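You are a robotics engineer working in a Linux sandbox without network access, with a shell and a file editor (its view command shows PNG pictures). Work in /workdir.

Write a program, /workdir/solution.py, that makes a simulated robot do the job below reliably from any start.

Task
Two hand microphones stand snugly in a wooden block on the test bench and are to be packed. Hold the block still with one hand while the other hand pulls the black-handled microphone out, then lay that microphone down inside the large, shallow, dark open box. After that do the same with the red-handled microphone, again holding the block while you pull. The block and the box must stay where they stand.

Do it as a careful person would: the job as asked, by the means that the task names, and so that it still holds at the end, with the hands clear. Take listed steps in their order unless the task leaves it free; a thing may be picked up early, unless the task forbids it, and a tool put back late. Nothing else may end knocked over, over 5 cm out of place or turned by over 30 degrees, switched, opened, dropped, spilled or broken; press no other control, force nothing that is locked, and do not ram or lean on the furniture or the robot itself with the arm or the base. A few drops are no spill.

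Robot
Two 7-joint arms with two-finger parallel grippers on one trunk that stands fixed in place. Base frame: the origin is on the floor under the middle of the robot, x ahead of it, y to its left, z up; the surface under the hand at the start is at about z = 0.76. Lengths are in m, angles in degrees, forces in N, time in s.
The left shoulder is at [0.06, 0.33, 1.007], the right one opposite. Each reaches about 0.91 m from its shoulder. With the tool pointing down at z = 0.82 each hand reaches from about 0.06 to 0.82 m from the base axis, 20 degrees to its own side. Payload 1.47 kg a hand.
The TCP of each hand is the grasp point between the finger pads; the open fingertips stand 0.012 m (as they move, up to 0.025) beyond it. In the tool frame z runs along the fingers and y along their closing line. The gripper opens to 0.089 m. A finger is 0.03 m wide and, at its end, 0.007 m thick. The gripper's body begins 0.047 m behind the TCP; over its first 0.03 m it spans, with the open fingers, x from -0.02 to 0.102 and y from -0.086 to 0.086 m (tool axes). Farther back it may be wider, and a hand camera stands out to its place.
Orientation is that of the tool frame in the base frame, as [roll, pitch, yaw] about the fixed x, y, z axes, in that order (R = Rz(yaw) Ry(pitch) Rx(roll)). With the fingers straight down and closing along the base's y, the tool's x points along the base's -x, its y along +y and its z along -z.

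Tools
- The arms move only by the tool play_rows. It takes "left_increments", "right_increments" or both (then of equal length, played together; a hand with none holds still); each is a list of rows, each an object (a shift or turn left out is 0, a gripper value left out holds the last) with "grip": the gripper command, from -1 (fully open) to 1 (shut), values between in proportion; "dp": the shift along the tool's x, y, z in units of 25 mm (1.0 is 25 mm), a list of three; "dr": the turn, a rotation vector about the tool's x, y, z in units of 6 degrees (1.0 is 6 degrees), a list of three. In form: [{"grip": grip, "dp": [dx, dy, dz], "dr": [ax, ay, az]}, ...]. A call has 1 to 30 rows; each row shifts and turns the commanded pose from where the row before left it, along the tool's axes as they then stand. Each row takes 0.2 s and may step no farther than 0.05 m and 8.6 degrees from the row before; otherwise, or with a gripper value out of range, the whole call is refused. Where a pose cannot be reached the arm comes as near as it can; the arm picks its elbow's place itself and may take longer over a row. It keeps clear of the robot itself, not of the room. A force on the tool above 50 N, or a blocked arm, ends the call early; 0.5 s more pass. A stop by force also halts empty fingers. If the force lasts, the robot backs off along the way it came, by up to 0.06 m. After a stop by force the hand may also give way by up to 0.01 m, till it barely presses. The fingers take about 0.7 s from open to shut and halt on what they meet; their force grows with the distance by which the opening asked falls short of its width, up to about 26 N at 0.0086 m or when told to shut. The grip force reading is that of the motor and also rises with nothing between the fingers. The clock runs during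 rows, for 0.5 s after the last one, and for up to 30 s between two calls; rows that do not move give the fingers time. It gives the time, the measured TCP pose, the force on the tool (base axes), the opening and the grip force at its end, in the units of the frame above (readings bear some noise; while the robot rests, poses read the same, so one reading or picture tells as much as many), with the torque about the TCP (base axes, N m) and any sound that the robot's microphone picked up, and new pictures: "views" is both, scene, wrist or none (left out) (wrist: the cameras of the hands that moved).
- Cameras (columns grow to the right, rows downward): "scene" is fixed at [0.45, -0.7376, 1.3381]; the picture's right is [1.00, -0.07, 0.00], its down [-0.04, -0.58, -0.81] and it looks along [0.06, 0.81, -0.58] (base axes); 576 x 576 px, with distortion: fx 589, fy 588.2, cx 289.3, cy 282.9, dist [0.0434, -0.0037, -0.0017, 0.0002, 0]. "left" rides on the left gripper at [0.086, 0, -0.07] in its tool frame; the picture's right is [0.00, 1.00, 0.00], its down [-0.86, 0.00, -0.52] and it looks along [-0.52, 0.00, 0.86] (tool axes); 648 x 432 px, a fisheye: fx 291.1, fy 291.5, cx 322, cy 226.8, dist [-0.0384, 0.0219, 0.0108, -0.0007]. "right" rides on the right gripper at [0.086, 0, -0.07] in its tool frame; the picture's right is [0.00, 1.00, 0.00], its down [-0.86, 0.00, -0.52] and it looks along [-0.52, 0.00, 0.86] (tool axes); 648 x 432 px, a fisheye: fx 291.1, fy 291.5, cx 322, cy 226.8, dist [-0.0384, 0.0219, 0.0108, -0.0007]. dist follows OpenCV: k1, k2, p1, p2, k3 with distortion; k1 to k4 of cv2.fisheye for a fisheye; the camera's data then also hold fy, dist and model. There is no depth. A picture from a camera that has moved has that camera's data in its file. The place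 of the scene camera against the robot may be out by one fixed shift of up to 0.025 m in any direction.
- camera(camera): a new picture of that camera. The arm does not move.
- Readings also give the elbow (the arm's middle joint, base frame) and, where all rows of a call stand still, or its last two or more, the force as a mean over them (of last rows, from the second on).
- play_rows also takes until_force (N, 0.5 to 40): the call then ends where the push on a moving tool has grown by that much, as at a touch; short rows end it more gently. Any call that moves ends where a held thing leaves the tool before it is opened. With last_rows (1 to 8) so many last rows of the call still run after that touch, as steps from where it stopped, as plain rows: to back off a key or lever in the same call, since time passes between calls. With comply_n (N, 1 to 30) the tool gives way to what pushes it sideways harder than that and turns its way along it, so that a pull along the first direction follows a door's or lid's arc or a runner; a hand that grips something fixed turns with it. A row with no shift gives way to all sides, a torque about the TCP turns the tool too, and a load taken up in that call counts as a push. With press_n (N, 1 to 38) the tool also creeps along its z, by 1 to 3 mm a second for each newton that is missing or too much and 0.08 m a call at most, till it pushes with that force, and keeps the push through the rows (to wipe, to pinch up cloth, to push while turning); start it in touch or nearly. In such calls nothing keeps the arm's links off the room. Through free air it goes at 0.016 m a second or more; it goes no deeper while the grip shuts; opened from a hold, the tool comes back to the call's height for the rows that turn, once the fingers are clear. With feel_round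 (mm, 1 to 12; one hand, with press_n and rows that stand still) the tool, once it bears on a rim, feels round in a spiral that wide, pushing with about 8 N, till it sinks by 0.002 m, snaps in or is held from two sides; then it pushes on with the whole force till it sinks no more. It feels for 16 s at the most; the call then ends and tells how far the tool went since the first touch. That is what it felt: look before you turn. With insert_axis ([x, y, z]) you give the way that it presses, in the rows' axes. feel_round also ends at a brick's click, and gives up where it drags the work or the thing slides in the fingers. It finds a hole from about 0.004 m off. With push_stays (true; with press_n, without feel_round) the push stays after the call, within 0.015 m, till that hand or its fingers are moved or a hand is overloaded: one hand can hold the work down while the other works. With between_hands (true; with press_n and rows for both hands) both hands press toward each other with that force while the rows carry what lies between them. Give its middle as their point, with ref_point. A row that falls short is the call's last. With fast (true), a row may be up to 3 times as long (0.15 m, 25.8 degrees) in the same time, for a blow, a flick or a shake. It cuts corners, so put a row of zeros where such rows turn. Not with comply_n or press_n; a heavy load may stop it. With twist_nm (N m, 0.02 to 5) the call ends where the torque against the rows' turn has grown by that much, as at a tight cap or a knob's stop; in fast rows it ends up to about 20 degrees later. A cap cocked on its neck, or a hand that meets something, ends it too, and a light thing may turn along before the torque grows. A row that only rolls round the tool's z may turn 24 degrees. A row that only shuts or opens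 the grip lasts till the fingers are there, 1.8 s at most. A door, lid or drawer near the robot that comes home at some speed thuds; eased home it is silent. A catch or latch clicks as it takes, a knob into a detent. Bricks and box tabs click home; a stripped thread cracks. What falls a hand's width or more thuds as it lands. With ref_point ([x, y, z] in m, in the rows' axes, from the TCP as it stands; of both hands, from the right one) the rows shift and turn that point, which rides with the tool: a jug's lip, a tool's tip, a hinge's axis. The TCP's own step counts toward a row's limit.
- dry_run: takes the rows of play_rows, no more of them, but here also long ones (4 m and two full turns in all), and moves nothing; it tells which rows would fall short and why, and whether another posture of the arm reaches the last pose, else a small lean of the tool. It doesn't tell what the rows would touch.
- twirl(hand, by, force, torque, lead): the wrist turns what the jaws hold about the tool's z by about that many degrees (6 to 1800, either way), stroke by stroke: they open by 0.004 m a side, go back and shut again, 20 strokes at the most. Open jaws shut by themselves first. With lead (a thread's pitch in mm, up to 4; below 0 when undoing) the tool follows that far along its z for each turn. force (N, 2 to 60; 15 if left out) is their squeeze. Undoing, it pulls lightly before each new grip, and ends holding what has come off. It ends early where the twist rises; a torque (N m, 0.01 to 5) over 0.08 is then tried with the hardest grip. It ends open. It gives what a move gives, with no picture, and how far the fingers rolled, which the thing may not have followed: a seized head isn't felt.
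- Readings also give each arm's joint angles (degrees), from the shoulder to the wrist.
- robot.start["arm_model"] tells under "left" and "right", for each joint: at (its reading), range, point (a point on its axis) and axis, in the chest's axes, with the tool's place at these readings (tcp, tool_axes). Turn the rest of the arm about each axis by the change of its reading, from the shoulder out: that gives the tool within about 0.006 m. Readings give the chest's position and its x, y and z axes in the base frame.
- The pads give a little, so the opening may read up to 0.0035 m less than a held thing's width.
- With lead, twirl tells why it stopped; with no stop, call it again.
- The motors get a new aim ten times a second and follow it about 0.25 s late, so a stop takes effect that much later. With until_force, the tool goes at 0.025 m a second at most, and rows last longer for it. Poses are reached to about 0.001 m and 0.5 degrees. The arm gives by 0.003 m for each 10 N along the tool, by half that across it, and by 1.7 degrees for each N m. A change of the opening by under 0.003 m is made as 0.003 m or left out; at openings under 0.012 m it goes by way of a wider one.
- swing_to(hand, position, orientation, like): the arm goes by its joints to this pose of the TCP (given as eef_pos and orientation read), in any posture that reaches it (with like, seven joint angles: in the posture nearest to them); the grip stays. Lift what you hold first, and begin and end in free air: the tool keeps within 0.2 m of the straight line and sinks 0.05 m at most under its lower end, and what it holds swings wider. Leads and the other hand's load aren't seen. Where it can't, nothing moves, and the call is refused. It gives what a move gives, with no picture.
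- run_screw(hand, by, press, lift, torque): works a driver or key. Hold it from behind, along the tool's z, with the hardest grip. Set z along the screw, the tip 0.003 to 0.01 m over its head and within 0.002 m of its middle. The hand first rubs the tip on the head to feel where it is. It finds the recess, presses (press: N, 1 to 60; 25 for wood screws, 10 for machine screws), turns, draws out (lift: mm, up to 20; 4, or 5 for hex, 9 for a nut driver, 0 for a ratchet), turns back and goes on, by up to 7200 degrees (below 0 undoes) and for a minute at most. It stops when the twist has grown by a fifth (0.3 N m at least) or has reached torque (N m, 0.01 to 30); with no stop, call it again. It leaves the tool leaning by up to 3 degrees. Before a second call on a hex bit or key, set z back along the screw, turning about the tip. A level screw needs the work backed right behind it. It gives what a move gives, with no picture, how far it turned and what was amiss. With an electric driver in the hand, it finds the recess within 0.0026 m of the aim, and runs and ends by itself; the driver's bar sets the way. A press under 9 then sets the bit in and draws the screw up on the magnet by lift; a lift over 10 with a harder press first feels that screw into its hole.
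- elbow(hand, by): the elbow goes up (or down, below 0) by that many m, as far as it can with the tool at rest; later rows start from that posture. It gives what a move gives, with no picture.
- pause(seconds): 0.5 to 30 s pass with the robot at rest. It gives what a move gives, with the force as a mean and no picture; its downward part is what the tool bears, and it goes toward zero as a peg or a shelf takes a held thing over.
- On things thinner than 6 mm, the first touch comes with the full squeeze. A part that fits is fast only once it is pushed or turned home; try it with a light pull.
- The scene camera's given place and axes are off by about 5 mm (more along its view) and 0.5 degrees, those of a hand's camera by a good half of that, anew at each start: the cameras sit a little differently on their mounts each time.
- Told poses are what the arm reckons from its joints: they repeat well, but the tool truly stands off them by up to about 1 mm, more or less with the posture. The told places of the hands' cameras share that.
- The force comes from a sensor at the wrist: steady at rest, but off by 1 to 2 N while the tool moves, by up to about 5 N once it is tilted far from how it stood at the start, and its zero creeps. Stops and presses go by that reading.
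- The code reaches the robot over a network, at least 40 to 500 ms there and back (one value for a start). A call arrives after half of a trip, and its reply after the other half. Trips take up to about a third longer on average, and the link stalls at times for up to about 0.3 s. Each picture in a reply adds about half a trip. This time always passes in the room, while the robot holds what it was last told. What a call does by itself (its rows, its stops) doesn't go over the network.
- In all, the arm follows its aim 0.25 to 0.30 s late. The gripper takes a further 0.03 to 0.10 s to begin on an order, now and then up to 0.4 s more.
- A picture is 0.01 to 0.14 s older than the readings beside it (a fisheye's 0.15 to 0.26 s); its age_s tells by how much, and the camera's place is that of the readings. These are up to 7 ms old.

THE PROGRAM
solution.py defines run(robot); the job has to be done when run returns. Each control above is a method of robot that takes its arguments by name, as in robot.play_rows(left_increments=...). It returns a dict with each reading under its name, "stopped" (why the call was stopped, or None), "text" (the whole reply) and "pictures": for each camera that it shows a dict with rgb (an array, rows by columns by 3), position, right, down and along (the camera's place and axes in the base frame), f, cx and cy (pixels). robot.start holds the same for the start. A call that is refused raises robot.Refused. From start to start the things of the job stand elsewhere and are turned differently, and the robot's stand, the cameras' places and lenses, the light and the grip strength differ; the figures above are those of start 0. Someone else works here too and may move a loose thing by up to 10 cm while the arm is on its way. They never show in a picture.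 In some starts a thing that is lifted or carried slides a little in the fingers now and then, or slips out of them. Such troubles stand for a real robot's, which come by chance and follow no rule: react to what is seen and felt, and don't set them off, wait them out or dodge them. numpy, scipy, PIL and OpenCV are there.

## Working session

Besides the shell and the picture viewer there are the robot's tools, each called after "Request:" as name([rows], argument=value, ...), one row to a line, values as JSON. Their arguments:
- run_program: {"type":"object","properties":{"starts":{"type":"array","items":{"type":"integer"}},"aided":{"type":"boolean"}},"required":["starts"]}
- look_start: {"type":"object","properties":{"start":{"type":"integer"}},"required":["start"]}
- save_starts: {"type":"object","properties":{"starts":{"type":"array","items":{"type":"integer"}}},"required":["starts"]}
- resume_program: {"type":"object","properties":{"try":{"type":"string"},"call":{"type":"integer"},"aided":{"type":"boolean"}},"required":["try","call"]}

Start 0 reads:
time: 0.0
left_eef_pos: [0.4256, 0.182, 1.0279]
left_orientation: [-180.0, 0.0, 180.0]
left_wrist_force: [0.0, 0.0, 0.0]
left_wrist_torque: [0.0, 0.0, 0.0]
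left_opening: 0.0888
left_finger_force: 0.0
left_joint angles: [72.8, -23.4, -43.0, 123.1, -16.3, 75.0, -143.5]
left_elbow: [0.0701, 0.418, 1.291]
right_eef_pos: [0.4287, -0.1726, 0.9984]
right_orientation: [179.9, -0.1, 179.9]
right_wrist_force: [0.0, 0.0, 0.0]
right_wrist_torque: [0.0, 0.0, 0.0]
right_opening: 0.0888
right_finger_force: 0.1
right_joint angles: [66.5, -18.7, -38.9, 126.3, -12.3, 69.0, -146.3]
right_elbow: [0.068, -0.394, 1.2981]
chest position: [0.0, -0.0001, 1.007]
chest axes: [[1.0, 0.0002, 0.0], [-0.0002, 1.0, 0.0], [0.0, 0.0, 1.0]]
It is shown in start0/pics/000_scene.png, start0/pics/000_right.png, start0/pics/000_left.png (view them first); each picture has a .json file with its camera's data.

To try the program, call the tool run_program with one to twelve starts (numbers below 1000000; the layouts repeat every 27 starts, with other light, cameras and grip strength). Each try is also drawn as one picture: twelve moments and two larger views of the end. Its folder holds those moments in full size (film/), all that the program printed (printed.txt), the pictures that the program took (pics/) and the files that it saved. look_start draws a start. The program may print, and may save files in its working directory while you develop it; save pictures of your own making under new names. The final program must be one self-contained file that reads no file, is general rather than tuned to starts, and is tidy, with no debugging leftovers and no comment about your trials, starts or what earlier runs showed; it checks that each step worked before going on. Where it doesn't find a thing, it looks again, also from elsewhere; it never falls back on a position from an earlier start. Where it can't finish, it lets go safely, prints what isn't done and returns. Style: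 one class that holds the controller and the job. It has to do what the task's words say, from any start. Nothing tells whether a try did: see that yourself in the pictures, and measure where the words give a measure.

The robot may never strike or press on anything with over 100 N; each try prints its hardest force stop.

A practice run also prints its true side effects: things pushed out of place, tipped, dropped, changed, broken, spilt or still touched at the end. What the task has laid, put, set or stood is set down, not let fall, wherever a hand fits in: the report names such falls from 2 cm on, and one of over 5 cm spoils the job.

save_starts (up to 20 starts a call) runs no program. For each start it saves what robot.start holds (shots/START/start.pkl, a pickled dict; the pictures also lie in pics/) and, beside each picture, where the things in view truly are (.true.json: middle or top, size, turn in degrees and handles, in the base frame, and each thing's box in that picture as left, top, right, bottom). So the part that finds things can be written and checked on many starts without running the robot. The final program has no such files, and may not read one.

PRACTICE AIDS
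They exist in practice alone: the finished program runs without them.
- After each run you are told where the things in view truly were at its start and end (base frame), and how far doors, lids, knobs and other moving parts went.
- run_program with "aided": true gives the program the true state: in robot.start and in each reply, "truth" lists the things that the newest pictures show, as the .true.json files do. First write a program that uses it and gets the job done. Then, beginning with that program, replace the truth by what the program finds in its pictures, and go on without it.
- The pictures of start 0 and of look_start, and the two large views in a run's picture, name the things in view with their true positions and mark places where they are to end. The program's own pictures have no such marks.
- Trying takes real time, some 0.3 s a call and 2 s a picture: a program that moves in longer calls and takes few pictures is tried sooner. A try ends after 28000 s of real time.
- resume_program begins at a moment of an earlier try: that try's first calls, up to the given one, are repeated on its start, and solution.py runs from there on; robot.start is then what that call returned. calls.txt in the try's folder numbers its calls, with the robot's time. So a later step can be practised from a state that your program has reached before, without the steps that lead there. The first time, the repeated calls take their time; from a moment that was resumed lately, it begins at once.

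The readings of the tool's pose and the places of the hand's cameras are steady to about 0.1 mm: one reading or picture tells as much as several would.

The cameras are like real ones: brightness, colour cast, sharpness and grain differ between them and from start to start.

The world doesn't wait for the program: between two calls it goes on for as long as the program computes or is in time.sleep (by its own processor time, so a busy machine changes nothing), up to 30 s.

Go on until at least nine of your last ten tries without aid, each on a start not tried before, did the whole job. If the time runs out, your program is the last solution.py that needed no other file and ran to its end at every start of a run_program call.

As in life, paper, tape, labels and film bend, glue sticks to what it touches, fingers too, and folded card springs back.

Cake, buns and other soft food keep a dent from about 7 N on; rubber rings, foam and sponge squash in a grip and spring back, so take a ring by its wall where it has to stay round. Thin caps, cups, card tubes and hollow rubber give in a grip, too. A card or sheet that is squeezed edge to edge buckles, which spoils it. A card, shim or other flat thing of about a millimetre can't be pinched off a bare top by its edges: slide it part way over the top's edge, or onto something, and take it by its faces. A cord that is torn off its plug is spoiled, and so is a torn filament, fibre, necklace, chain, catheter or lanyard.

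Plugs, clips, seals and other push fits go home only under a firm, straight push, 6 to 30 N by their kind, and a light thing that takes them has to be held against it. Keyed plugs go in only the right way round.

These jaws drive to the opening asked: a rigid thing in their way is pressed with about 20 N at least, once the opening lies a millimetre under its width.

```bash
cd /workdir; ls -laR . | head -50; cat start0/pics/*.json; nproc; free -g; python3 -V; pip list 2>/dev/null
```

```text
.:
total 16
drwxr-xr-x  4 agent agent 4096 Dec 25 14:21 .
drwxr-xr-x 22 root  root  4096 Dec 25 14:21 ..
drwxr-xr-x  2 agent agent 4096 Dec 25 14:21 pics
drwxr-xr-x  3 agent agent 4096 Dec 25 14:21 start0

./pics:
total 8
drwxr-xr-x 2 agent agent 4096 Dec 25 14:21 .
drwxr-xr-x 4 agent agent 4096 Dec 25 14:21 ..

./start0:
total 12
drwxr-xr-x 3 agent agent 4096 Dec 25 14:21 .
drwxr-xr-x 4 agent agent 4096 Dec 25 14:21 ..
drwxr-xr-x 2 agent agent 4096 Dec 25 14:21 pics

./start0/pics:
total 1308
drwxr-xr-x 2 agent agent   4096 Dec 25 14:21 .
drwxr-xr-x 3 agent agent   4096 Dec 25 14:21 ..
-rw-r--r-- 1 agent agent    269 Jan  1  1970 000_left.json
-rw-r--r-- 1 agent agent 418013 Jan  1  1970 000_left.png
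-rw-r--r-- 1 agent agent    271 Jan  1  1970 000_right.json
-rw-r--r-- 1 agent agent 440441 Jan  1  1970 000_right.png
-rw-r--r-- 1 agent agent    272 Jan  1  1970 000_scene.json
-rw-r--r-- 1 agent agent 453561 Jan  1  1970 000_scene.png
{"position": [0.3387, 0.1825, 1.0968], "right": [0.0, 1.0, 0.0001], "down": [0.8557, -0.0001, 0.5175], "along": [0.5175, 0.0002, -0.8557], "f": 291.1, "cx": 322.0, "cy": 226.8, "fy": 291.5, "dist": [-0.0384, 0.0219, 0.0108, -0.0007], "model": "fisheye", "age_s": 0.238}{"position": [0.343, -0.1732, 1.0681], "right": [0.0016, 1.0, 0.0024], "down": [0.8567, -0.0026, 0.5158], "along": [0.5158, 0.0012, -0.8567], "f": 291.1, "cx": 322.0, "cy": 226.8, "fy": 291.5, "dist": [-0.0384, 0.0219, 0.0108, -0.0007], "model": "fisheye", "age_s": 0.21}{"position": [0.45, -0.7376, 1.3381], "right": [0.9975, -0.07, 0.0], "down": [-0.041, -0.5835, -0.8111], "along": [0.0568, 0.8091, -0.5849], "f": 589.0, "cx": 289.3, "cy": 282.9, "fy": 588.2, "dist": [0.0434, -0.0037, -0.0017, 0.0002, 0], "model": "radial", "age_s": 0.04}2
               total        used        free      shared  buff/cache   available
Mem:               3           0           3           0           0           3
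Swap:              0           0           0
Python 3.13.15
```

View /workdir/start0/pics/000_scene.png

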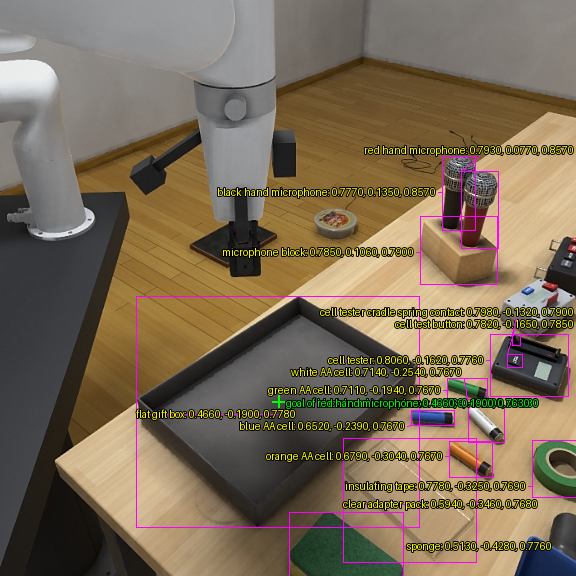

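View /workdir/start0/pics/000_right.png

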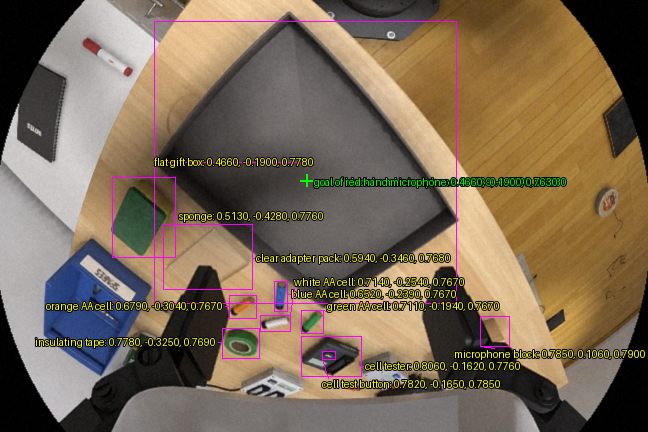

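View /workdir/start0/pics/000_left.png

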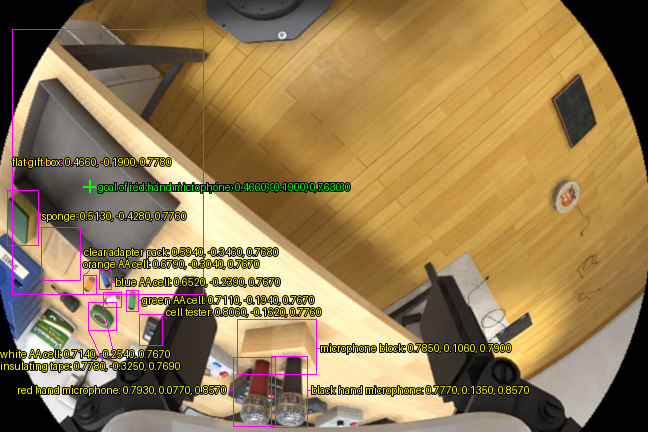

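Request:
save_starts(starts=[0,1,2,3,4,5,6,7,8,9,10,11,12,13,14,15,16,17,18,19])

```text
shots/0: start.pkl, pics/000_scene.true.json, pics/000_right.true.json, pics/000_left.true.json
shots/1: start.pkl, pics/000_scene.true.json, pics/000_right.true.json, pics/000_left.true.json
shots/2: start.pkl, pics/000_scene.true.json, pics/000_right.true.json, pics/000_left.true.json
shots/3: start.pkl, pics/000_scene.true.json, pics/000_right.true.json, pics/000_left.true.json
shots/4: start.pkl, pics/000_scene.true.json, pics/000_right.true.json, pics/000_left.true.json
shots/5: start.pkl, pics/000_scene.true.json, pics/000_right.true.json, pics/000_left.true.json
shots/6: start.pkl, pics/000_scene.true.json, pics/000_right.true.json, pics/000_left.true.json
shots/7: start.pkl, pics/000_scene.true.json, pics/000_right.true.json, pics/000_left.true.json
shots/8: start.pkl, pics/000_scene.true.json, pics/000_right.true.json, pics/000_left.true.json
shots/9: start.pkl, pics/000_scene.true.json, pics/000_right.true.json, pics/000_left.true.json
shots/10: start.pkl, pics/000_scene.true.json, pics/000_right.true.json, pics/000_left.true.json
shots/11: start.pkl, pics/000_scene.true.json, pics/000_right.true.json, pics/000_left.true.json
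shots/12: start.pkl, pics/000_scene.true.json, pics/000_right.true.json, pics/000_left.true.json
shots/13: start.pkl, pics/000_scene.true.json, pics/000_right.true.json, pics/000_left.true.json
shots/14: start.pkl, pics/000_scene.true.json, pics/000_right.true.json, pics/000_left.true.json
shots/15: start.pkl, pics/000_scene.true.json, pics/000_right.true.json, pics/000_left.true.json
shots/16: start.pkl, pics/000_scene.true.json, pics/000_right.true.json, pics/000_left.true.json
shots/17: start.pkl, pics/000_scene.true.json, pics/000_right.true.json, pics/000_left.true.json
shots/18: start.pkl, pics/000_scene.true.json, pics/000_right.true.json, pics/000_left.true.json
shots/19: start.pkl, pics/000_scene.true.json, pics/000_right.true.json, pics/000_left.true.json
```

Request:
save_starts(starts=[20,21,22,23,24,25,26,27,28,29,30,31,32,33,34,35,36,37,38,39])

```text
shots/20: start.pkl, pics/000_scene.true.json, pics/000_right.true.json, pics/000_left.true.json
shots/21: start.pkl, pics/000_scene.true.json, pics/000_right.true.json, pics/000_left.true.json
shots/22: start.pkl, pics/000_scene.true.json, pics/000_right.true.json, pics/000_left.true.json
shots/23: start.pkl, pics/000_scene.true.json, pics/000_right.true.json, pics/000_left.true.json
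shots/24: start.pkl, pics/000_scene.true.json, pics/000_right.true.json, pics/000_left.true.json
shots/25: start.pkl, pics/000_scene.true.json, pics/000_right.true.json, pics/000_left.true.json
shots/26: start.pkl, pics/000_scene.true.json, pics/000_right.true.json, pics/000_left.true.json
shots/27: start.pkl, pics/000_scene.true.json, pics/000_right.true.json, pics/000_left.true.json
shots/28: start.pkl, pics/000_scene.true.json, pics/000_right.true.json, pics/000_left.true.json
shots/29: start.pkl, pics/000_scene.true.json, pics/000_right.true.json, pics/000_left.true.json
shots/30: start.pkl, pics/000_scene.true.json, pics/000_right.true.json, pics/000_left.true.json
shots/31: start.pkl, pics/000_scene.true.json, pics/000_right.true.json, pics/000_left.true.json
shots/32: start.pkl, pics/000_scene.true.json, pics/000_right.true.json, pics/000_left.true.json
shots/33: start.pkl, pics/000_scene.true.json, pics/000_right.true.json, pics/000_left.true.json
shots/34: start.pkl, pics/000_scene.true.json, pics/000_right.true.json, pics/000_left.true.json
shots/35: start.pkl, pics/000_scene.true.json, pics/000_right.true.json, pics/000_left.true.json
shots/36: start.pkl, pics/000_scene.true.json, pics/000_right.true.json, pics/000_left.true.json
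shots/37: start.pkl, pics/000_scene.true.json, pics/000_right.true.json, pics/000_left.true.json
shots/38: start.pkl, pics/000_scene.true.json, pics/000_right.true.json, pics/000_left.true.json
shots/39: start.pkl, pics/000_scene.true.json, pics/000_right.true.json, pics/000_left.true.json
```

```bash
cd /workdir; ls -R shots/0; cat shots/0/pics/000_scene.true.json; python3 -c "
import pickle
d=pickle.load(open('shots/0/start.pkl','rb'))
for k,v in d.items():
    if k=='pictures':
        for c,p in v.items(): print(c,{a:(b if a!='rgb' else b.shape) for a,b in p.items()})
    else: print(k,repr(v))
"; python3 -c "
import cv2,scipy,numpy;print(cv2.__version__,scipy.__version__,numpy.__version__)
import importlib
for m in ['torch','sklearn','matplotlib','numba','jax','mujoco','skimage']:
    try: importlib.import_module(m);print(m)
    except Exception as e: print('no',m)
"; which gcc cc g++
```

```text
shots/0:
pics
start.pkl

shots/0/pics:
000_left.json
000_left.png
000_left.true.json
000_right.json
000_right.png
000_right.true.json
000_scene.json
000_scene.png
000_scene.true.json
{"time_s": 0.0, "things": [{"name": "microphone block", "centre": [0.785, 0.106, 0.79], "size": [0.12, 0.07, 0.06], "yaw": -75.0, "tilt": 0, "foot_top_z": [0.76, 0.82], "box": [420, 216, 497, 284]}, {"name": "black hand microphone", "centre": [0.777, 0.135, 0.857], "size": [0.047, 0.047, 0.17], "yaw": -75.0, "tilt": 0, "foot_top_z": [0.772, 0.942], "box": [442, 156, 475, 230]}, {"name": "flat gift box", "top": [0.466, -0.19, 0.763], "size": [0.28, 0.205], "yaw": -138.0}, {"name": "red hand microphone", "centre": [0.793, 0.077, 0.857], "size": [0.047, 0.047, 0.17], "yaw": -75.0, "tilt": 0, "foot_top_z": [0.772, 0.942], "box": [461, 171, 498, 248]}, {"name": "flat gift box", "centre": [0.466, -0.19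, 0.778], "size": [0.292, 0.217, 0.036], "yaw": -138.0, "tilt": 0, "foot_top_z": [0.76, 0.796], "box": [136, 296, 419, 527]}, {"name": "blue AA cell", "centre": [0.652, -0.239, 0.767], "size": [0.014, 0.05, 0.014], "yaw": -100.0, "tilt": 0, "foot_top_z": [0.76, 0.773], "box": [411, 410, 454, 425]}, {"name": "clear adapter pack", "centre": [0.594, -0.346, 0.768], "size": [0.07, 0.13, 0.016], "yaw": -144.0, "tilt": 0, "foot_top_z": [0.76, 0.776], "box": [343, 438, 476, 562]}, {"name": "sponge", "centre": [0.513, -0.428, 0.776], "corners": [[0.523, -0.481, 0.789], [0.566, -0.438, 0.763], [0.502, -0.375, 0.763], [0.46, -0.417, 0.763]], "top_z": 0.792, "box": [289, 512, 403, 580]}, {"name": "orange AA cell", "centre": [0.679, -0.304, 0.767], "size": [0.014, 0.05, 0.014], "yaw": -140.0, "tilt": 0, "foot_top_z": [0.76, 0.773], "box": [449, 441, 492, 477]}, {"name": "green AA cell", "centre": [0.711, -0.194, 0.767], "size": [0.014, 0.05, 0.014], "yaw": -121.0, "tilt": 0, "foot_top_z": [0.76, 0.773], "box": [447, 378, 487, 399]}, {"name": "white AA cell", "centre": [0.714, -0.254, 0.767], "size": [0.014, 0.05, 0.014], "yaw": -157.0, "tilt": 0, "foot_top_z": [0.76, 0.773], "box": [468, 406, 504, 442]}, {"name": "cell test button", "centre": [0.782, -0.165, 0.785], "handles": [[0.782, -0.165, 0.786]], "moves": "slides", "axis": [0.0, 0.0, -1.0], "now": -0.0, "shut_open": [0.0, 0.002], "box": [507, 354, 522, 367]}, {"name": "cell tester cradle spring contact", "centre": [0.798, -0.132, 0.79], "moves": "slides", "axis": [-0.82, 0.57, 0.0], "now": -0.0, "shut_open": [0.0, 0.005], "box": [512, 334, 520, 345]}, {"name": "cell tester", "centre": [0.806, -0.162, 0.776], "size": [0.075, 0.085, 0.033], "yaw": -125.0, "tilt": 0, "foot_top_z": [0.76, 0.793], "box": [490, 334, 568, 396]}, {"name":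 "insulating tape", "centre": [0.778, -0.325, 0.769], "size": [0.062, 0.062, 0.019], "yaw": -135.0, "tilt": 0, "foot_top_z": [0.76, 0.779], "box": [532, 440, 588, 497]}]}stopped None
text 'time: 0.0\nleft_eef_pos: [0.4256, 0.182, 1.0279]\nleft_orientation: [-180.0, 0.0, 180.0]\nleft_wrist_force: [0.0, 0.0, 0.0]\nleft_wrist_torque: [0.0, 0.0, 0.0]\nleft_opening: 0.0888\nleft_finger_force: 0.0\nleft_joint angles: [72.8, -23.4, -43.0, 123.1, -16.3, 75.0, -143.5]\nleft_elbow: [0.0701, 0.418, 1.291]\nright_eef_pos: [0.4287, -0.1726, 0.9984]\nright_orientation: [179.9, -0.1, 179.9]\nright_wrist_force: [0.0, 0.0, 0.0]\nright_wrist_torque: [0.0, 0.0, 0.0]\nright_opening: 0.0888\nright_finger_force: 0.1\nright_joint angles: [66.5, -18.7, -38.9, 126.3, -12.3, 69.0, -146.3]\nright_elbow: [0.068, -0.394, 1.2981]\nchest position: [0.0, -0.0001, 1.007]\nchest axes: [[1.0, 0.0002, 0.0], [-0.0002, 1.0, 0.0], [0.0, 0.0, 1.0]]'
time 0.0
left_eef_pos [0.4256, 0.182, 1.0279]
left_orientation [-180.0, 0.0, 180.0]
left_wrist_force [0.0, 0.0, 0.0]
left_wrist_torque [0.0, 0.0, 0.0]
left_opening 0.0888
left_finger_force 0.0
left_joint angles [72.8, -23.4, -43.0, 123.1, -16.3, 75.0, -143.5]
left_elbow [0.0701, 0.418, 1.291]
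right_eef_pos [0.4287, -0.1726, 0.9984]
right_orientation [179.9, -0.1, 179.9]
right_wrist_force [0.0, 0.0, 0.0]
right_wrist_torque [0.0, 0.0, 0.0]
right_opening 0.0888
right_finger_force 0.1
right_joint angles [66.5, -18.7, -38.9, 126.3, -12.3, 69.0, -146.3]
right_elbow [0.068, -0.394, 1.2981]
chest position [0.0, -0.0001, 1.007]
chest axes [[1.0, 0.0002, 0.0], [-0.0002, 1.0, 0.0], [0.0, 0.0, 1.0]]
scene {'position': array([ 0.45  , -0.7376,  1.3381]), 'right': array([ 0.9975, -0.07  ,  0.    ]), 'down': array([-0.041 , -0.5835, -0.8111]), 'along': array([ 0.0568,  0.8091, -0.5849]), 'f': 589.0, 'cx': 289.3, 'cy': 282.9, 'fy': 588.2, 'dist': array([ 0.0434, -0.0037, -0.0017,  0.0002,  0.    ]), 'model': 'radial', 'age_s': 0.04, 'rgb': (576, 576, 3)}
right {'position': array([ 0.343 , -0.1732,  1.0681]), 'right': array([0.0016, 1.    , 0.0024]), 'down': array([ 0.8567, -0.0026,  0.5158]), 'along': array([ 0.5158,  0.0012, -0.8567]), 'f': 291.1, 'cx': 322.0, 'cy': 226.8, 'fy': 291.5, 'dist': array([-0.0384,  0.0219,  0.0108, -0.0007]), 'model': 'fisheye', 'age_s': 0.21, 'rgb': (432, 648, 3)}
left {'position': array([0.3387, 0.1825, 1.0968]), 'right': array([0.e+00, 1.e+00, 1.e-04]), 'down': array([ 8.557e-01, -1.000e-04,  5.175e-01]), 'along': array([ 5.175e-01,  2.000e-04, -8.557e-01]), 'f': 291.1, 'cx': 322.0, 'cy': 226.8, 'fy': 291.5, 'dist': array([-0.0384,  0.0219,  0.0108, -0.0007]), 'model': 'fisheye', 'age_s': 0.238, 'rgb': (432, 648, 3)}
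arm_model {'left': {'at': [72.8, -23.45, -43.03, 123.12, -16.32, 75.02, -143.45], 'range': [[-175.0, 175.0], [-116.0, 118.0], [-175.0, 175.0], [-3.0, 181.0], [-175.0, 175.0], [-95.0, 178.0], [-175.0, 175.0]], 'point': [[0.06, 0.33, 0.0], [0.06, 0.33, 0.0], [0.0255, 0.4414, 0.2688], [0.0702, 0.4183, 0.2841], [0.3644, 0.2274, 0.2677], [0.3644, 0.2274, 0.2677], [0.4255, 0.1821, 0.1707]], 'axis': [[0.0, 0.0, -1.0], [0.9553, 0.2957, 0.0], [0.1177, -0.3801, -0.9174], [0.5132, 0.8142, -0.2716], [-0.7763, 0.5752, 0.2577], [0.5954, 0.8035, 0.0], [-0.0006, 0.0005, 1.0]], 'slides': [False, False, False, False, False, False, False], 'tcp': [0.4256, 0.182, 0.0209], 'tool_axes': [[-1.0, -0.0001, -0.0006], [-0.0001, 1.0, -0.0005], [0.0006, -0.0005, -1.0]]}, 'right': {'at': [66.54, -18.75, -38.88, 126.3, -12.32, 68.99, -146.26], 'range': [[-175.0, 175.0], [-116.0, 118.0], [-175.0, 175.0], [-3.0, 181.0], [-175.0, 175.0], [-95.0, 178.0], [-175.0, 175.0]], 'point': [[0.06, -0.33, 0.0], [0.06, -0.33, 0.0], [0.0225, -0.4164, 0.2775], [0.0681, -0.394, 0.2906], [0.3659, -0.2154, 0.2383], [0.3659, -0.2154, 0.2383], [0.429, -0.1731, 0.1412]], 'axis': [[0.0, 0.0, 1.0], [-0.9173, 0.3982, 0.0], [-0.128, -0.2948, 0.947], [-0.4774, 0.8552, 0.2017], [0.7764, 0.5181, -0.3589], [-0.5542, 0.8324, 0.0027], [-0.0019, 0.002, -1.0]], 'slides': [False, False, False, False, False, False, False], 'tcp': [0.4287, -0.1728, -0.0085], 'tool_axes': [[-1.0, 0.0015, 0.0019], [0.0015, 1.0, 0.002], [-0.0019, 0.002, -1.0]]}}
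4.12.0 1.16.1 2.3.5
no torch
no sklearn
no matplotlib
no numba
no jax
mujoco
no skimagewhich: no gcc in (/usr/local/sbin:/usr/local/bin:/usr/sbin:/usr/bin:/sbin:/bin)
which: no cc in (/usr/local/sbin:/usr/local/bin:/usr/sbin:/usr/bin:/sbin:/bin)
which: no g++ in (/usr/local/sbin:/usr/local/bin:/usr/sbin:/usr/bin:/sbin:/bin)
```

```bash
cd /workdir; mkdir -p dev; cat > dev/common.py <<'E'
import pickle,json,numpy as np,cv2,glob,os
def load(s): return pickle.load(open(f'/workdir/shots/{s}/start.pkl','rb'))
def truth(s):
    T={}
    for c in ['scene','left','right']:
        for t in json.load(open(f'/workdir/shots/{s}/pics/000_{c}.true.json'))['things']:
            k=t['name']+('_top' if 'top' in t else '')
            T.setdefault(k,dict(t)).setdefault('seen',[]).append(c)
    return T
E
cd dev; python3 -c "
from common import *
for s in range(40):
    T=truth(s);d=load(s)
    b=T.get('microphone block');x=T.get('flat gift box');k=T.get('black hand microphone');r=T.get('red hand microphone')
    print(s,'blk',b['centre'],b['size'],b['yaw'],''.join(c[0] for c in b['seen']),'| k',k['centre'],k['size'],'r',r['centre'],'| box',x['centre'],x['size'],x['yaw'],''.join(c[0] for c in x['seen']))
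for s in range(40):
    d=load(s);p=d['pictures']['scene']
    print(s,p['position'],p['along'],p['f'],d['left_eef_pos'],d['right_eef_pos'],d['chest position'],d['pictures']['left']['f'],d['pictures']['left']['model'])
names=set()
for s in range(40): names|=set(truth(s))
print(names)
for g in range(0,40,9):
    ims=[load(s)['pictures']['scene']['rgb'] for s in range(g,min(g+9,40))]
    ims=[cv2.putText(i.copy(),str(g+n),(10,40),0,1.2,(255,0,0),2) for n,i in enumerate(ims)]
    while len(ims)<9: ims.append(ims[0]*0)
    M=np.vstack([np.hstack(ims[i:i+3]) for i in (0,3,6)])
    cv2.imwrite(f'm{g}.png',M[:,:,::-1])
"
```

```text
0 blk [0.785, 0.106, 0.79] [0.12, 0.07, 0.06] -75.0 slr | k [0.777, 0.135, 0.857] [0.047, 0.047, 0.17] r [0.793, 0.077, 0.857] | box [0.466, -0.19, 0.778] [0.292, 0.217, 0.036] -138.0 slr
1 blk [0.785, 0.106, 0.79] [0.12, 0.07, 0.06] -75.0 slr | k [0.777, 0.135, 0.857] [0.047, 0.047, 0.17] r [0.793, 0.077, 0.857] | box [0.452, -0.158, 0.778] [0.292, 0.217, 0.036] -123.0 slr
2 blk [0.82, 0.071, 0.79] [0.12, 0.07, 0.06] -75.0 slr | k [0.812, 0.1, 0.857] [0.047, 0.047, 0.17] r [0.828, 0.042, 0.857] | box [0.567, -0.102, 0.778] [0.292, 0.217, 0.036] 42.0 slr
3 blk [0.785, 0.035, 0.79] [0.12, 0.07, 0.06] -75.0 slr | k [0.777, 0.064, 0.857] [0.047, 0.047, 0.17] r [0.793, 0.006, 0.857] | box [0.544, -0.15, 0.778] [0.292, 0.217, 0.036] 52.0 slr
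4 blk [0.82, 0.071, 0.79] [0.12, 0.07, 0.06] -75.0 slr | k [0.812, 0.1, 0.857] [0.047, 0.047, 0.17] r [0.828, 0.042, 0.857] | box [0.552, -0.115, 0.778] [0.292, 0.217, 0.036] -129.0 slr
5 blk [0.785, 0.106, 0.79] [0.12, 0.07, 0.06] -75.0 slr | k [0.777, 0.135, 0.857] [0.047, 0.047, 0.17] r [0.793, 0.077, 0.857] | box [0.521, -0.074, 0.778] [0.292, 0.217, 0.036] 54.0 slr
6 blk [0.785, 0.035, 0.79] [0.12, 0.07, 0.06] -75.0 slr | k [0.777, 0.064, 0.857] [0.047, 0.047, 0.17] r [0.793, 0.006, 0.857] | box [0.441, -0.279, 0.778] [0.292, 0.217, 0.036] 50.0 slr
7 blk [0.785, 0.177, 0.79] [0.12, 0.07, 0.06] -75.0 slr | k [0.777, 0.206, 0.857] [0.047, 0.047, 0.17] r [0.793, 0.148, 0.857] | box [0.479, -0.085, 0.778] [0.292, 0.217, 0.036] 44.0 slr
8 blk [0.82, 0.071, 0.79] [0.12, 0.07, 0.06] -75.0 slr | k [0.812, 0.1, 0.857] [0.047, 0.047, 0.17] r [0.828, 0.042, 0.857] | box [0.573, -0.112, 0.778] [0.292, 0.217, 0.036] -151.0 slr
9 blk [0.785, 0.106, 0.79] [0.12, 0.07, 0.06] -75.0 slr | k [0.777, 0.135, 0.857] [0.047, 0.047, 0.17] r [0.793, 0.077, 0.857] | box [0.468, -0.164, 0.778] [0.292, 0.217, 0.036] -132.0 slr
10 blk [0.785, 0.036, 0.79] [0.12, 0.07, 0.06] -75.0 slr | k [0.777, 0.064, 0.857] [0.047, 0.047, 0.17] r [0.793, 0.007, 0.857] | box [0.521, -0.159, 0.778] [0.292, 0.217, 0.036] 49.0 slr
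11 blk [0.82, 0.071, 0.79] [0.12, 0.07, 0.06] -75.0 slr | k [0.812, 0.1, 0.857] [0.047, 0.047, 0.17] r [0.828, 0.042, 0.857] | box [0.523, -0.181, 0.778] [0.292, 0.217, 0.036] 43.0 slr
12 blk [0.82, 0.071, 0.79] [0.12, 0.07, 0.06] -75.0 slr | k [0.812, 0.1, 0.857] [0.047, 0.047, 0.17] r [0.828, 0.042, 0.857] | box [0.564, -0.105, 0.778] [0.292, 0.217, 0.036] 44.0 slr
13 blk [0.82, 0.142, 0.79] [0.12, 0.07, 0.06] -75.0 slr | k [0.812, 0.171, 0.857] [0.047, 0.047, 0.17] r [0.828, 0.113, 0.857] | box [0.586, -0.044, 0.778] [0.292, 0.217, 0.036] 51.0 slr
14 blk [0.785, 0.035, 0.79] [0.12, 0.07, 0.06] -75.0 slr | k [0.777, 0.064, 0.857] [0.047, 0.047, 0.17] r [0.793, 0.006, 0.857] | box [0.482, -0.182, 0.778] [0.292, 0.217, 0.036] 38.0 slr
15 blk [0.82, 0.071, 0.79] [0.12, 0.07, 0.06] -75.0 slr | k [0.812, 0.1, 0.857] [0.047, 0.047, 0.17] r [0.828, 0.042, 0.857] | box [0.586, -0.085, 0.778] [0.292, 0.217, 0.036] -119.0 slr
16 blk [0.82, 0.071, 0.79] [0.12, 0.07, 0.06] -75.0 slr | k [0.812, 0.1, 0.857] [0.047, 0.047, 0.17] r [0.828, 0.042, 0.857] | box [0.499, -0.16, 0.778] [0.292, 0.217, 0.036] -129.0 slr
17 blk [0.82, 0.071, 0.79] [0.12, 0.07, 0.06] -75.0 slr | k [0.812, 0.1, 0.857] [0.047, 0.047, 0.17] r [0.828, 0.042, 0.857] | box [0.403, -0.31, 0.778] [0.292, 0.217, 0.036] -143.0 slr
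18 blk [0.785, 0.106, 0.79] [0.12, 0.07, 0.06] -75.0 slr | k [0.777, 0.135, 0.857] [0.047, 0.047, 0.17] r [0.793, 0.077, 0.857] | box [0.425, -0.18, 0.778] [0.292, 0.217, 0.036] 28.0 slr
19 blk [0.785, 0.106, 0.79] [0.12, 0.07, 0.06] -75.0 slr | k [0.777, 0.135, 0.857] [0.047, 0.047, 0.17] r [0.793, 0.077, 0.857] | box [0.565, -0.004, 0.778] [0.292, 0.217, 0.036] -133.0 slr
20 blk [0.785, 0.106, 0.79] [0.12, 0.07, 0.06] -75.0 slr | k [0.777, 0.135, 0.857] [0.047, 0.047, 0.17] r [0.793, 0.077, 0.857] | box [0.364, -0.279, 0.778] [0.292, 0.217, 0.036] 40.0 slr
21 blk [0.785, 0.106, 0.79] [0.12, 0.07, 0.06] -75.0 slr | k [0.777, 0.135, 0.857] [0.047, 0.047, 0.17] r [0.793, 0.077, 0.857] | box [0.578, -0.025, 0.778] [0.292, 0.217, 0.036] 57.0 slr
22 blk [0.785, 0.177, 0.79] [0.12, 0.07, 0.06] -75.0 slr | k [0.777, 0.206, 0.857] [0.047, 0.047, 0.17] r [0.793, 0.148, 0.857] | box [0.342, -0.153, 0.778] [0.292, 0.217, 0.036] 44.0 slr
23 blk [0.785, 0.177, 0.79] [0.12, 0.07, 0.06] -75.0 slr | k [0.777, 0.206, 0.857] [0.047, 0.047, 0.17] r [0.793, 0.148, 0.857] | box [0.463, -0.067, 0.778] [0.292, 0.217, 0.036] -123.0 slr
24 blk [0.856, 0.106, 0.79] [0.12, 0.07, 0.06] -75.0 slr | k [0.848, 0.135, 0.857] [0.047, 0.047, 0.17] r [0.863, 0.077, 0.857] | box [0.538, -0.16, 0.778] [0.292, 0.217, 0.036] -145.0 slr
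25 blk [0.856, 0.106, 0.79] [0.12, 0.07, 0.06] -75.0 slr | k [0.848, 0.135, 0.857] [0.047, 0.047, 0.17] r [0.863, 0.077, 0.857] | box [0.421, -0.254, 0.778] [0.292, 0.217, 0.036] -41.0 slr
26 blk [0.785, 0.106, 0.79] [0.12, 0.07, 0.06] -75.0 slr | k [0.777, 0.135, 0.857] [0.047, 0.047, 0.17] r [0.793, 0.077, 0.857] | box [0.446, -0.158, 0.778] [0.292, 0.217, 0.036] 134.0 slr
27 blk [0.785, 0.106, 0.79] [0.12, 0.07, 0.06] -75.0 slr | k [0.777, 0.135, 0.857] [0.047, 0.047, 0.17] r [0.793, 0.077, 0.857] | box [0.466, -0.19, 0.778] [0.292, 0.217, 0.036] -138.0 slr
28 blk [0.785, 0.106, 0.79] [0.12, 0.07, 0.06] -75.0 slr | k [0.777, 0.135, 0.857] [0.047, 0.047, 0.17] r [0.793, 0.077, 0.857] | box [0.452, -0.158, 0.778] [0.292, 0.217, 0.036] -123.0 slr
29 blk [0.82, 0.071, 0.79] [0.12, 0.07, 0.06] -75.0 slr | k [0.812, 0.1, 0.857] [0.047, 0.047, 0.17] r [0.828, 0.042, 0.857] | box [0.567, -0.102, 0.778] [0.292, 0.217, 0.036] 42.0 slr
30 blk [0.785, 0.035, 0.79] [0.12, 0.07, 0.06] -75.0 slr | k [0.777, 0.064, 0.857] [0.047, 0.047, 0.17] r [0.793, 0.006, 0.857] | box [0.544, -0.15, 0.778] [0.292, 0.217, 0.036] 52.0 slr
31 blk [0.82, 0.071, 0.79] [0.12, 0.07, 0.06] -75.0 slr | k [0.812, 0.1, 0.857] [0.047, 0.047, 0.17] r [0.828, 0.042, 0.857] | box [0.552, -0.115, 0.778] [0.292, 0.217, 0.036] -129.0 slr
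32 blk [0.785, 0.106, 0.79] [0.12, 0.07, 0.06] -75.0 slr | k [0.777, 0.135, 0.857] [0.047, 0.047, 0.17] r [0.793, 0.077, 0.857] | box [0.521, -0.074, 0.778] [0.292, 0.217, 0.036] 54.0 slr
33 blk [0.785, 0.036, 0.79] [0.12, 0.07, 0.06] -75.0 slr | k [0.777, 0.064, 0.857] [0.047, 0.047, 0.17] r [0.793, 0.007, 0.857] | box [0.441, -0.279, 0.778] [0.292, 0.217, 0.036] 50.0 slr
34 blk [0.785, 0.177, 0.79] [0.12, 0.07, 0.06] -75.0 slr | k [0.777, 0.206, 0.857] [0.047, 0.047, 0.17] r [0.793, 0.148, 0.857] | box [0.479, -0.085, 0.778] [0.292, 0.217, 0.036] 44.0 slr
35 blk [0.82, 0.071, 0.79] [0.12, 0.07, 0.06] -75.0 slr | k [0.812, 0.1, 0.857] [0.047, 0.047, 0.17] r [0.828, 0.042, 0.857] | box [0.573, -0.112, 0.778] [0.292, 0.217, 0.036] -151.0 slr
36 blk [0.785, 0.106, 0.79] [0.12, 0.07, 0.06] -75.0 slr | k [0.777, 0.135, 0.857] [0.047, 0.047, 0.17] r [0.793, 0.077, 0.857] | box [0.468, -0.164, 0.778] [0.292, 0.217, 0.036] -132.0 slr
37 blk [0.785, 0.036, 0.79] [0.12, 0.07, 0.06] -75.0 slr | k [0.777, 0.064, 0.857] [0.047, 0.047, 0.17] r [0.793, 0.007, 0.857] | box [0.521, -0.159, 0.778] [0.292, 0.217, 0.036] 49.0 slr
38 blk [0.82, 0.071, 0.79] [0.12, 0.07, 0.06] -75.0 slr | k [0.812, 0.1, 0.857] [0.047, 0.047, 0.17] r [0.828, 0.042, 0.857] | box [0.523, -0.181, 0.778] [0.292, 0.217, 0.036] 43.0 slr
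39 blk [0.82, 0.071, 0.79] [0.12, 0.07, 0.06] -75.0 slr | k [0.812, 0.1, 0.857] [0.047, 0.047, 0.17] r [0.828, 0.042, 0.857] | box [0.564, -0.105, 0.778] [0.292, 0.217, 0.036] 44.0 slr
0 [ 0.45   -0.7376  1.3381] [ 0.0568  0.8091 -0.5849] 589.0 [0.4256, 0.182, 1.0279] [0.4287, -0.1726, 0.9984] [0.0, -0.0001, 1.007] 291.1 fisheye
1 [-0.0147 -1.1278  1.9169] [ 0.3331  0.6838 -0.6493] 777.3 [0.4182, 0.1983, 1.0157] [0.3803, -0.0934, 1.0886] [-0.0, 0.0, 1.007] 291.1 fisheye
2 [ 0.3981 -0.5469  1.4422] [ 0.249  0.662 -0.707] 601.6 [0.4284, 0.2366, 0.997] [0.4457, -0.1248, 1.0134] [-0.0, -0.0001, 1.0072] 291.1 fisheye
3 [ 0.1241 -0.7687  1.6993] [ 0.3846  0.6107 -0.6922] 777.3 [0.3603, 0.1527, 1.0856] [0.3439, -0.1863, 1.1051] [0.0, -0.0, 1.007] 291.1 fisheye
4 [ 0.3392 -0.8927  1.59  ] [ 0.217   0.7524 -0.6219] 777.3 [0.417, 0.2014, 1.0782] [0.4466, -0.1223, 1.0124] [-0.0001, 0.0001, 1.007] 291.1 fisheye
5 [1.1568 0.348  1.3641] [-0.7645 -0.262  -0.589 ] 765.8 [0.4975, 0.3335, 1.0778] [0.4463, -0.1221, 1.0117] [0.0, -0.0, 1.0069] 291.1 fisheye
6 [ 0.2889 -0.7004  1.4836] [ 0.2321  0.6521 -0.7218] 533.1 [0.4441, 0.1307, 1.0635] [0.3516, -0.1724, 1.0964] [-0.0001, -0.0, 1.007] 291.1 fisheye
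7 [ 0.3943 -0.5368  1.4486] [ 0.1516  0.6912 -0.7065] 568.9 [0.4118, 0.2115, 1.0272] [0.4529, -0.0936, 1.0534] [0.0, -0.0, 1.0072] 291.1 fisheye
8 [ 0.3657 -0.5468  1.4784] [ 0.2804  0.6227 -0.7305] 591.3 [0.4215, 0.191, 1.0561] [0.4282, -0.1736, 1.0604] [0.0002, 0.0001, 1.0069] 291.1 fisheye
9 [ 0.2959 -0.5742  1.484 ] [ 0.2587  0.6352 -0.7277] 550.6 [0.347, 0.1819, 1.1014] [0.3584, -0.1561, 1.0862] [-0.0001, 0.0, 1.007] 291.1 fisheye
10 [ 0.3277 -0.5166  1.5202] [ 0.2758  0.5614 -0.7803] 587.3 [0.3745, 0.1137, 1.0972] [0.4341, -0.1591, 1.0645] [0.0, -0.0, 1.007] 291.1 fisheye
11 [1.3472 0.5447 1.6214] [-0.6547 -0.4425 -0.6128] 777.3 [0.4276, 0.1769, 1.0215] [0.4261, -0.1804, 1.0436] [0.0001, -0.0001, 1.0071] 291.1 fisheye
12 [ 0.325  -0.3873  1.5533] [ 0.3763  0.4579 -0.8054] 613.2 [0.421, 0.1933, 1.0578] [0.3728, -0.119, 1.0858] [0.0, 0.0002, 1.0071] 291.1 fisheye
13 [ 0.2943 -0.7593  1.637 ] [ 0.278   0.6992 -0.6586] 777.3 [0.4903, 0.2571, 1.0121] [0.4347, -0.1573, 1.0647] [0.0001, 0.0, 1.0071] 291.1 fisheye
14 [ 0.2389 -0.5391  1.506 ] [ 0.3382  0.5677 -0.7506] 571.0 [0.4906, 0.2428, 1.0128] [0.3693, -0.1322, 1.0786] [0.0001, 0.0001, 1.0071] 291.1 fisheye
15 [ 0.2823 -0.507   1.4345] [ 0.4033  0.6132 -0.6792] 615.7 [0.4902, 0.2228, 1.0] [0.4314, -0.1673, 1.0151] [0.0001, 0.0001, 1.0069] 291.1 fisheye
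16 [ 0.3901 -0.465   1.6009] [ 0.1965  0.4897 -0.8495] 565.2 [0.4658, 0.2607, 1.014] [0.3667, -0.1371, 1.0954] [0.0, 0.0001, 1.007] 291.1 fisheye
17 [ 0.1202 -0.781   1.9082] [ 0.3066  0.5057 -0.8064] 704.3 [0.4084, 0.2167, 1.0667] [0.4218, -0.189, 1.0288] [0.0001, 0.0, 1.0069] 291.1 fisheye
18 [ 0.1367 -0.626   1.905 ] [ 0.332   0.4528 -0.8275] 746.1 [0.4267, 0.1793, 1.0614] [0.3789, -0.0965, 1.0952] [-0.0, 0.0, 1.0069] 291.1 fisheye
19 [1.0864 0.4578 1.2879] [-0.6902 -0.4907 -0.5318] 765.3 [0.4062, 0.2224, 1.1022] [0.4403, -0.1416, 1.0438] [-0.0001, -0.0001, 1.0071] 291.1 fisheye
20 [ 0.1337 -0.7316  1.4005] [ 0.3074  0.7152 -0.6277] 527.0 [0.4298, 0.1713, 1.0408] [0.4451, -0.1255, 0.9962] [-0.0001, -0.0001, 1.007] 291.1 fisheye
21 [ 0.3944 -0.5677  1.34  ] [ 0.2402  0.7661 -0.5962] 628.8 [0.3926, 0.245, 1.058] [0.4376, -0.1496, 0.9968] [0.0002, -0.0, 1.0069] 291.1 fisheye
22 [1.3475 0.6045 1.5646] [-0.7131 -0.4194 -0.5618] 777.3 [0.3796, 0.265, 1.0838] [0.4435, -0.1331, 1.0395] [-0.0, -0.0001, 1.0069] 291.1 fisheye
23 [1.353  0.5474 1.6265] [-0.7047 -0.3448 -0.6201] 777.3 [0.4353, 0.3097, 1.0808] [0.4899, -0.1133, 1.0282] [0.0002, 0.0001, 1.007] 291.1 fisheye
24 [ 0.0587 -0.8517  1.5829] [ 0.4239  0.691  -0.5855] 777.3 [0.4044, 0.225, 1.0671] [0.4466, -0.119, 1.0248] [-0.0, -0.0001, 1.0071] 291.1 fisheye
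25 [1.4246 0.5846 1.5259] [-0.703  -0.4727 -0.5313] 777.3 [0.4532, 0.1924, 1.0407] [0.4352, -0.2249, 1.0678] [0.0001, 0.0, 1.007] 291.1 fisheye
26 [1.5453 0.7456 1.8579] [-0.649  -0.4597 -0.6062] 777.3 [0.3565, 0.1621, 1.088] [0.4323, -0.1671, 1.0019] [0.0001, 0.0, 1.0068] 291.1 fisheye
27 [1.1869 0.7524 1.5757] [-0.5435 -0.614  -0.5724] 777.3 [0.4264, 0.1789, 1.0611] [0.444, -0.1304, 1.0018] [0.0002, -0.0, 1.0071] 291.1 fisheye
28 [ 0.3512 -0.5667  1.5285] [ 0.1767  0.6071 -0.7748] 543.0 [0.4431, 0.2153, 1.0304] [0.3712, -0.1242, 1.1013] [0.0001, 0.0003, 1.007] 291.1 fisheye
29 [ 0.3537 -0.3757  1.5654] [ 0.3431  0.4471 -0.826 ] 608.5 [0.4822, 0.202, 1.0322] [0.3781, -0.1023, 1.0713] [-0.0001, 0.0001, 1.0071] 291.1 fisheye
30 [1.3616 0.4208 1.6291] [-0.7068 -0.3428 -0.6188] 777.3 [0.4572, 0.1826, 1.077] [0.3687, -0.1329, 1.0898] [0.0, -0.0001, 1.007] 291.1 fisheye
31 [1.4878 0.1991 1.6147] [-0.7711 -0.1601 -0.6163] 777.3 [0.4734, 0.2475, 1.0175] [0.4403, -0.141, 0.9984] [-0.0, -0.0, 1.0069] 291.1 fisheye
32 [1.0619 0.5051 1.3365] [-0.6194 -0.5489 -0.5613] 772.6 [0.4222, 0.1912, 1.1035] [0.4526, -0.096, 1.0203] [-0.0001, 0.0002, 1.007] 291.1 fisheye
33 [ 0.314  -0.6473  1.5587] [ 0.2064  0.5812 -0.7872] 530.9 [0.3535, 0.1676, 1.1022] [0.4178, -0.2, 1.0188] [-0.0, 0.0, 1.0071] 291.1 fisheye
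34 [ 0.1873 -0.7754  1.6473] [ 0.2938  0.6956 -0.6556] 777.3 [0.3493, 0.177, 1.1061] [0.3711, -0.1252, 1.083] [0.0, -0.0003, 1.0069] 291.1 fisheye
35 [ 0.3953 -0.515   1.5229] [ 0.2173  0.5867 -0.7801] 590.7 [0.4156, 0.2033, 1.1019] [0.4463, -0.1233, 1.0408] [-0.0, 0.0001, 1.0072] 291.1 fisheye
36 [ 0.1976 -0.7088  1.8185] [ 0.2767  0.5622 -0.7794] 777.3 [0.3506, 0.1742, 1.1059] [0.3593, -0.1562, 1.0969] [0.0001, -0.0001, 1.0069] 291.1 fisheye
37 [ 0.2587 -0.4909  1.5038] [ 0.3658  0.5415 -0.7569] 590.0 [0.4434, 0.1346, 1.0342] [0.4309, -0.169, 1.0653] [-0.0, -0.0001, 1.007] 291.1 fisheye
38 [-0.0833 -1.0699  1.9046] [ 0.4177  0.6444 -0.6405] 777.3 [0.4274, 0.1773, 1.0348] [0.3615, -0.151, 1.0981] [-0.0, -0.0001, 1.007] 291.1 fisheye
39 [ 0.3949 -0.5181  1.4686] [ 0.2758  0.6203 -0.7343] 598.9 [0.3617, 0.1492, 1.0941] [0.4172, -0.2007, 1.0709] [-0.0001, 0.0, 1.0068] 291.1 fisheye
{'cell tester', 'stubby screwdriver', 'orange AA cell', 'black hand microphone', 'flat gift box', 'blue AA cell', 'insulating tape', 'red hand microphone', 'cell test button', 'cell tester cradle spring contact', 'clear adapter pack', 'white AA cell', 'green AA cell', 'flat gift box_top', 'microphone block', 'sponge'}
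```

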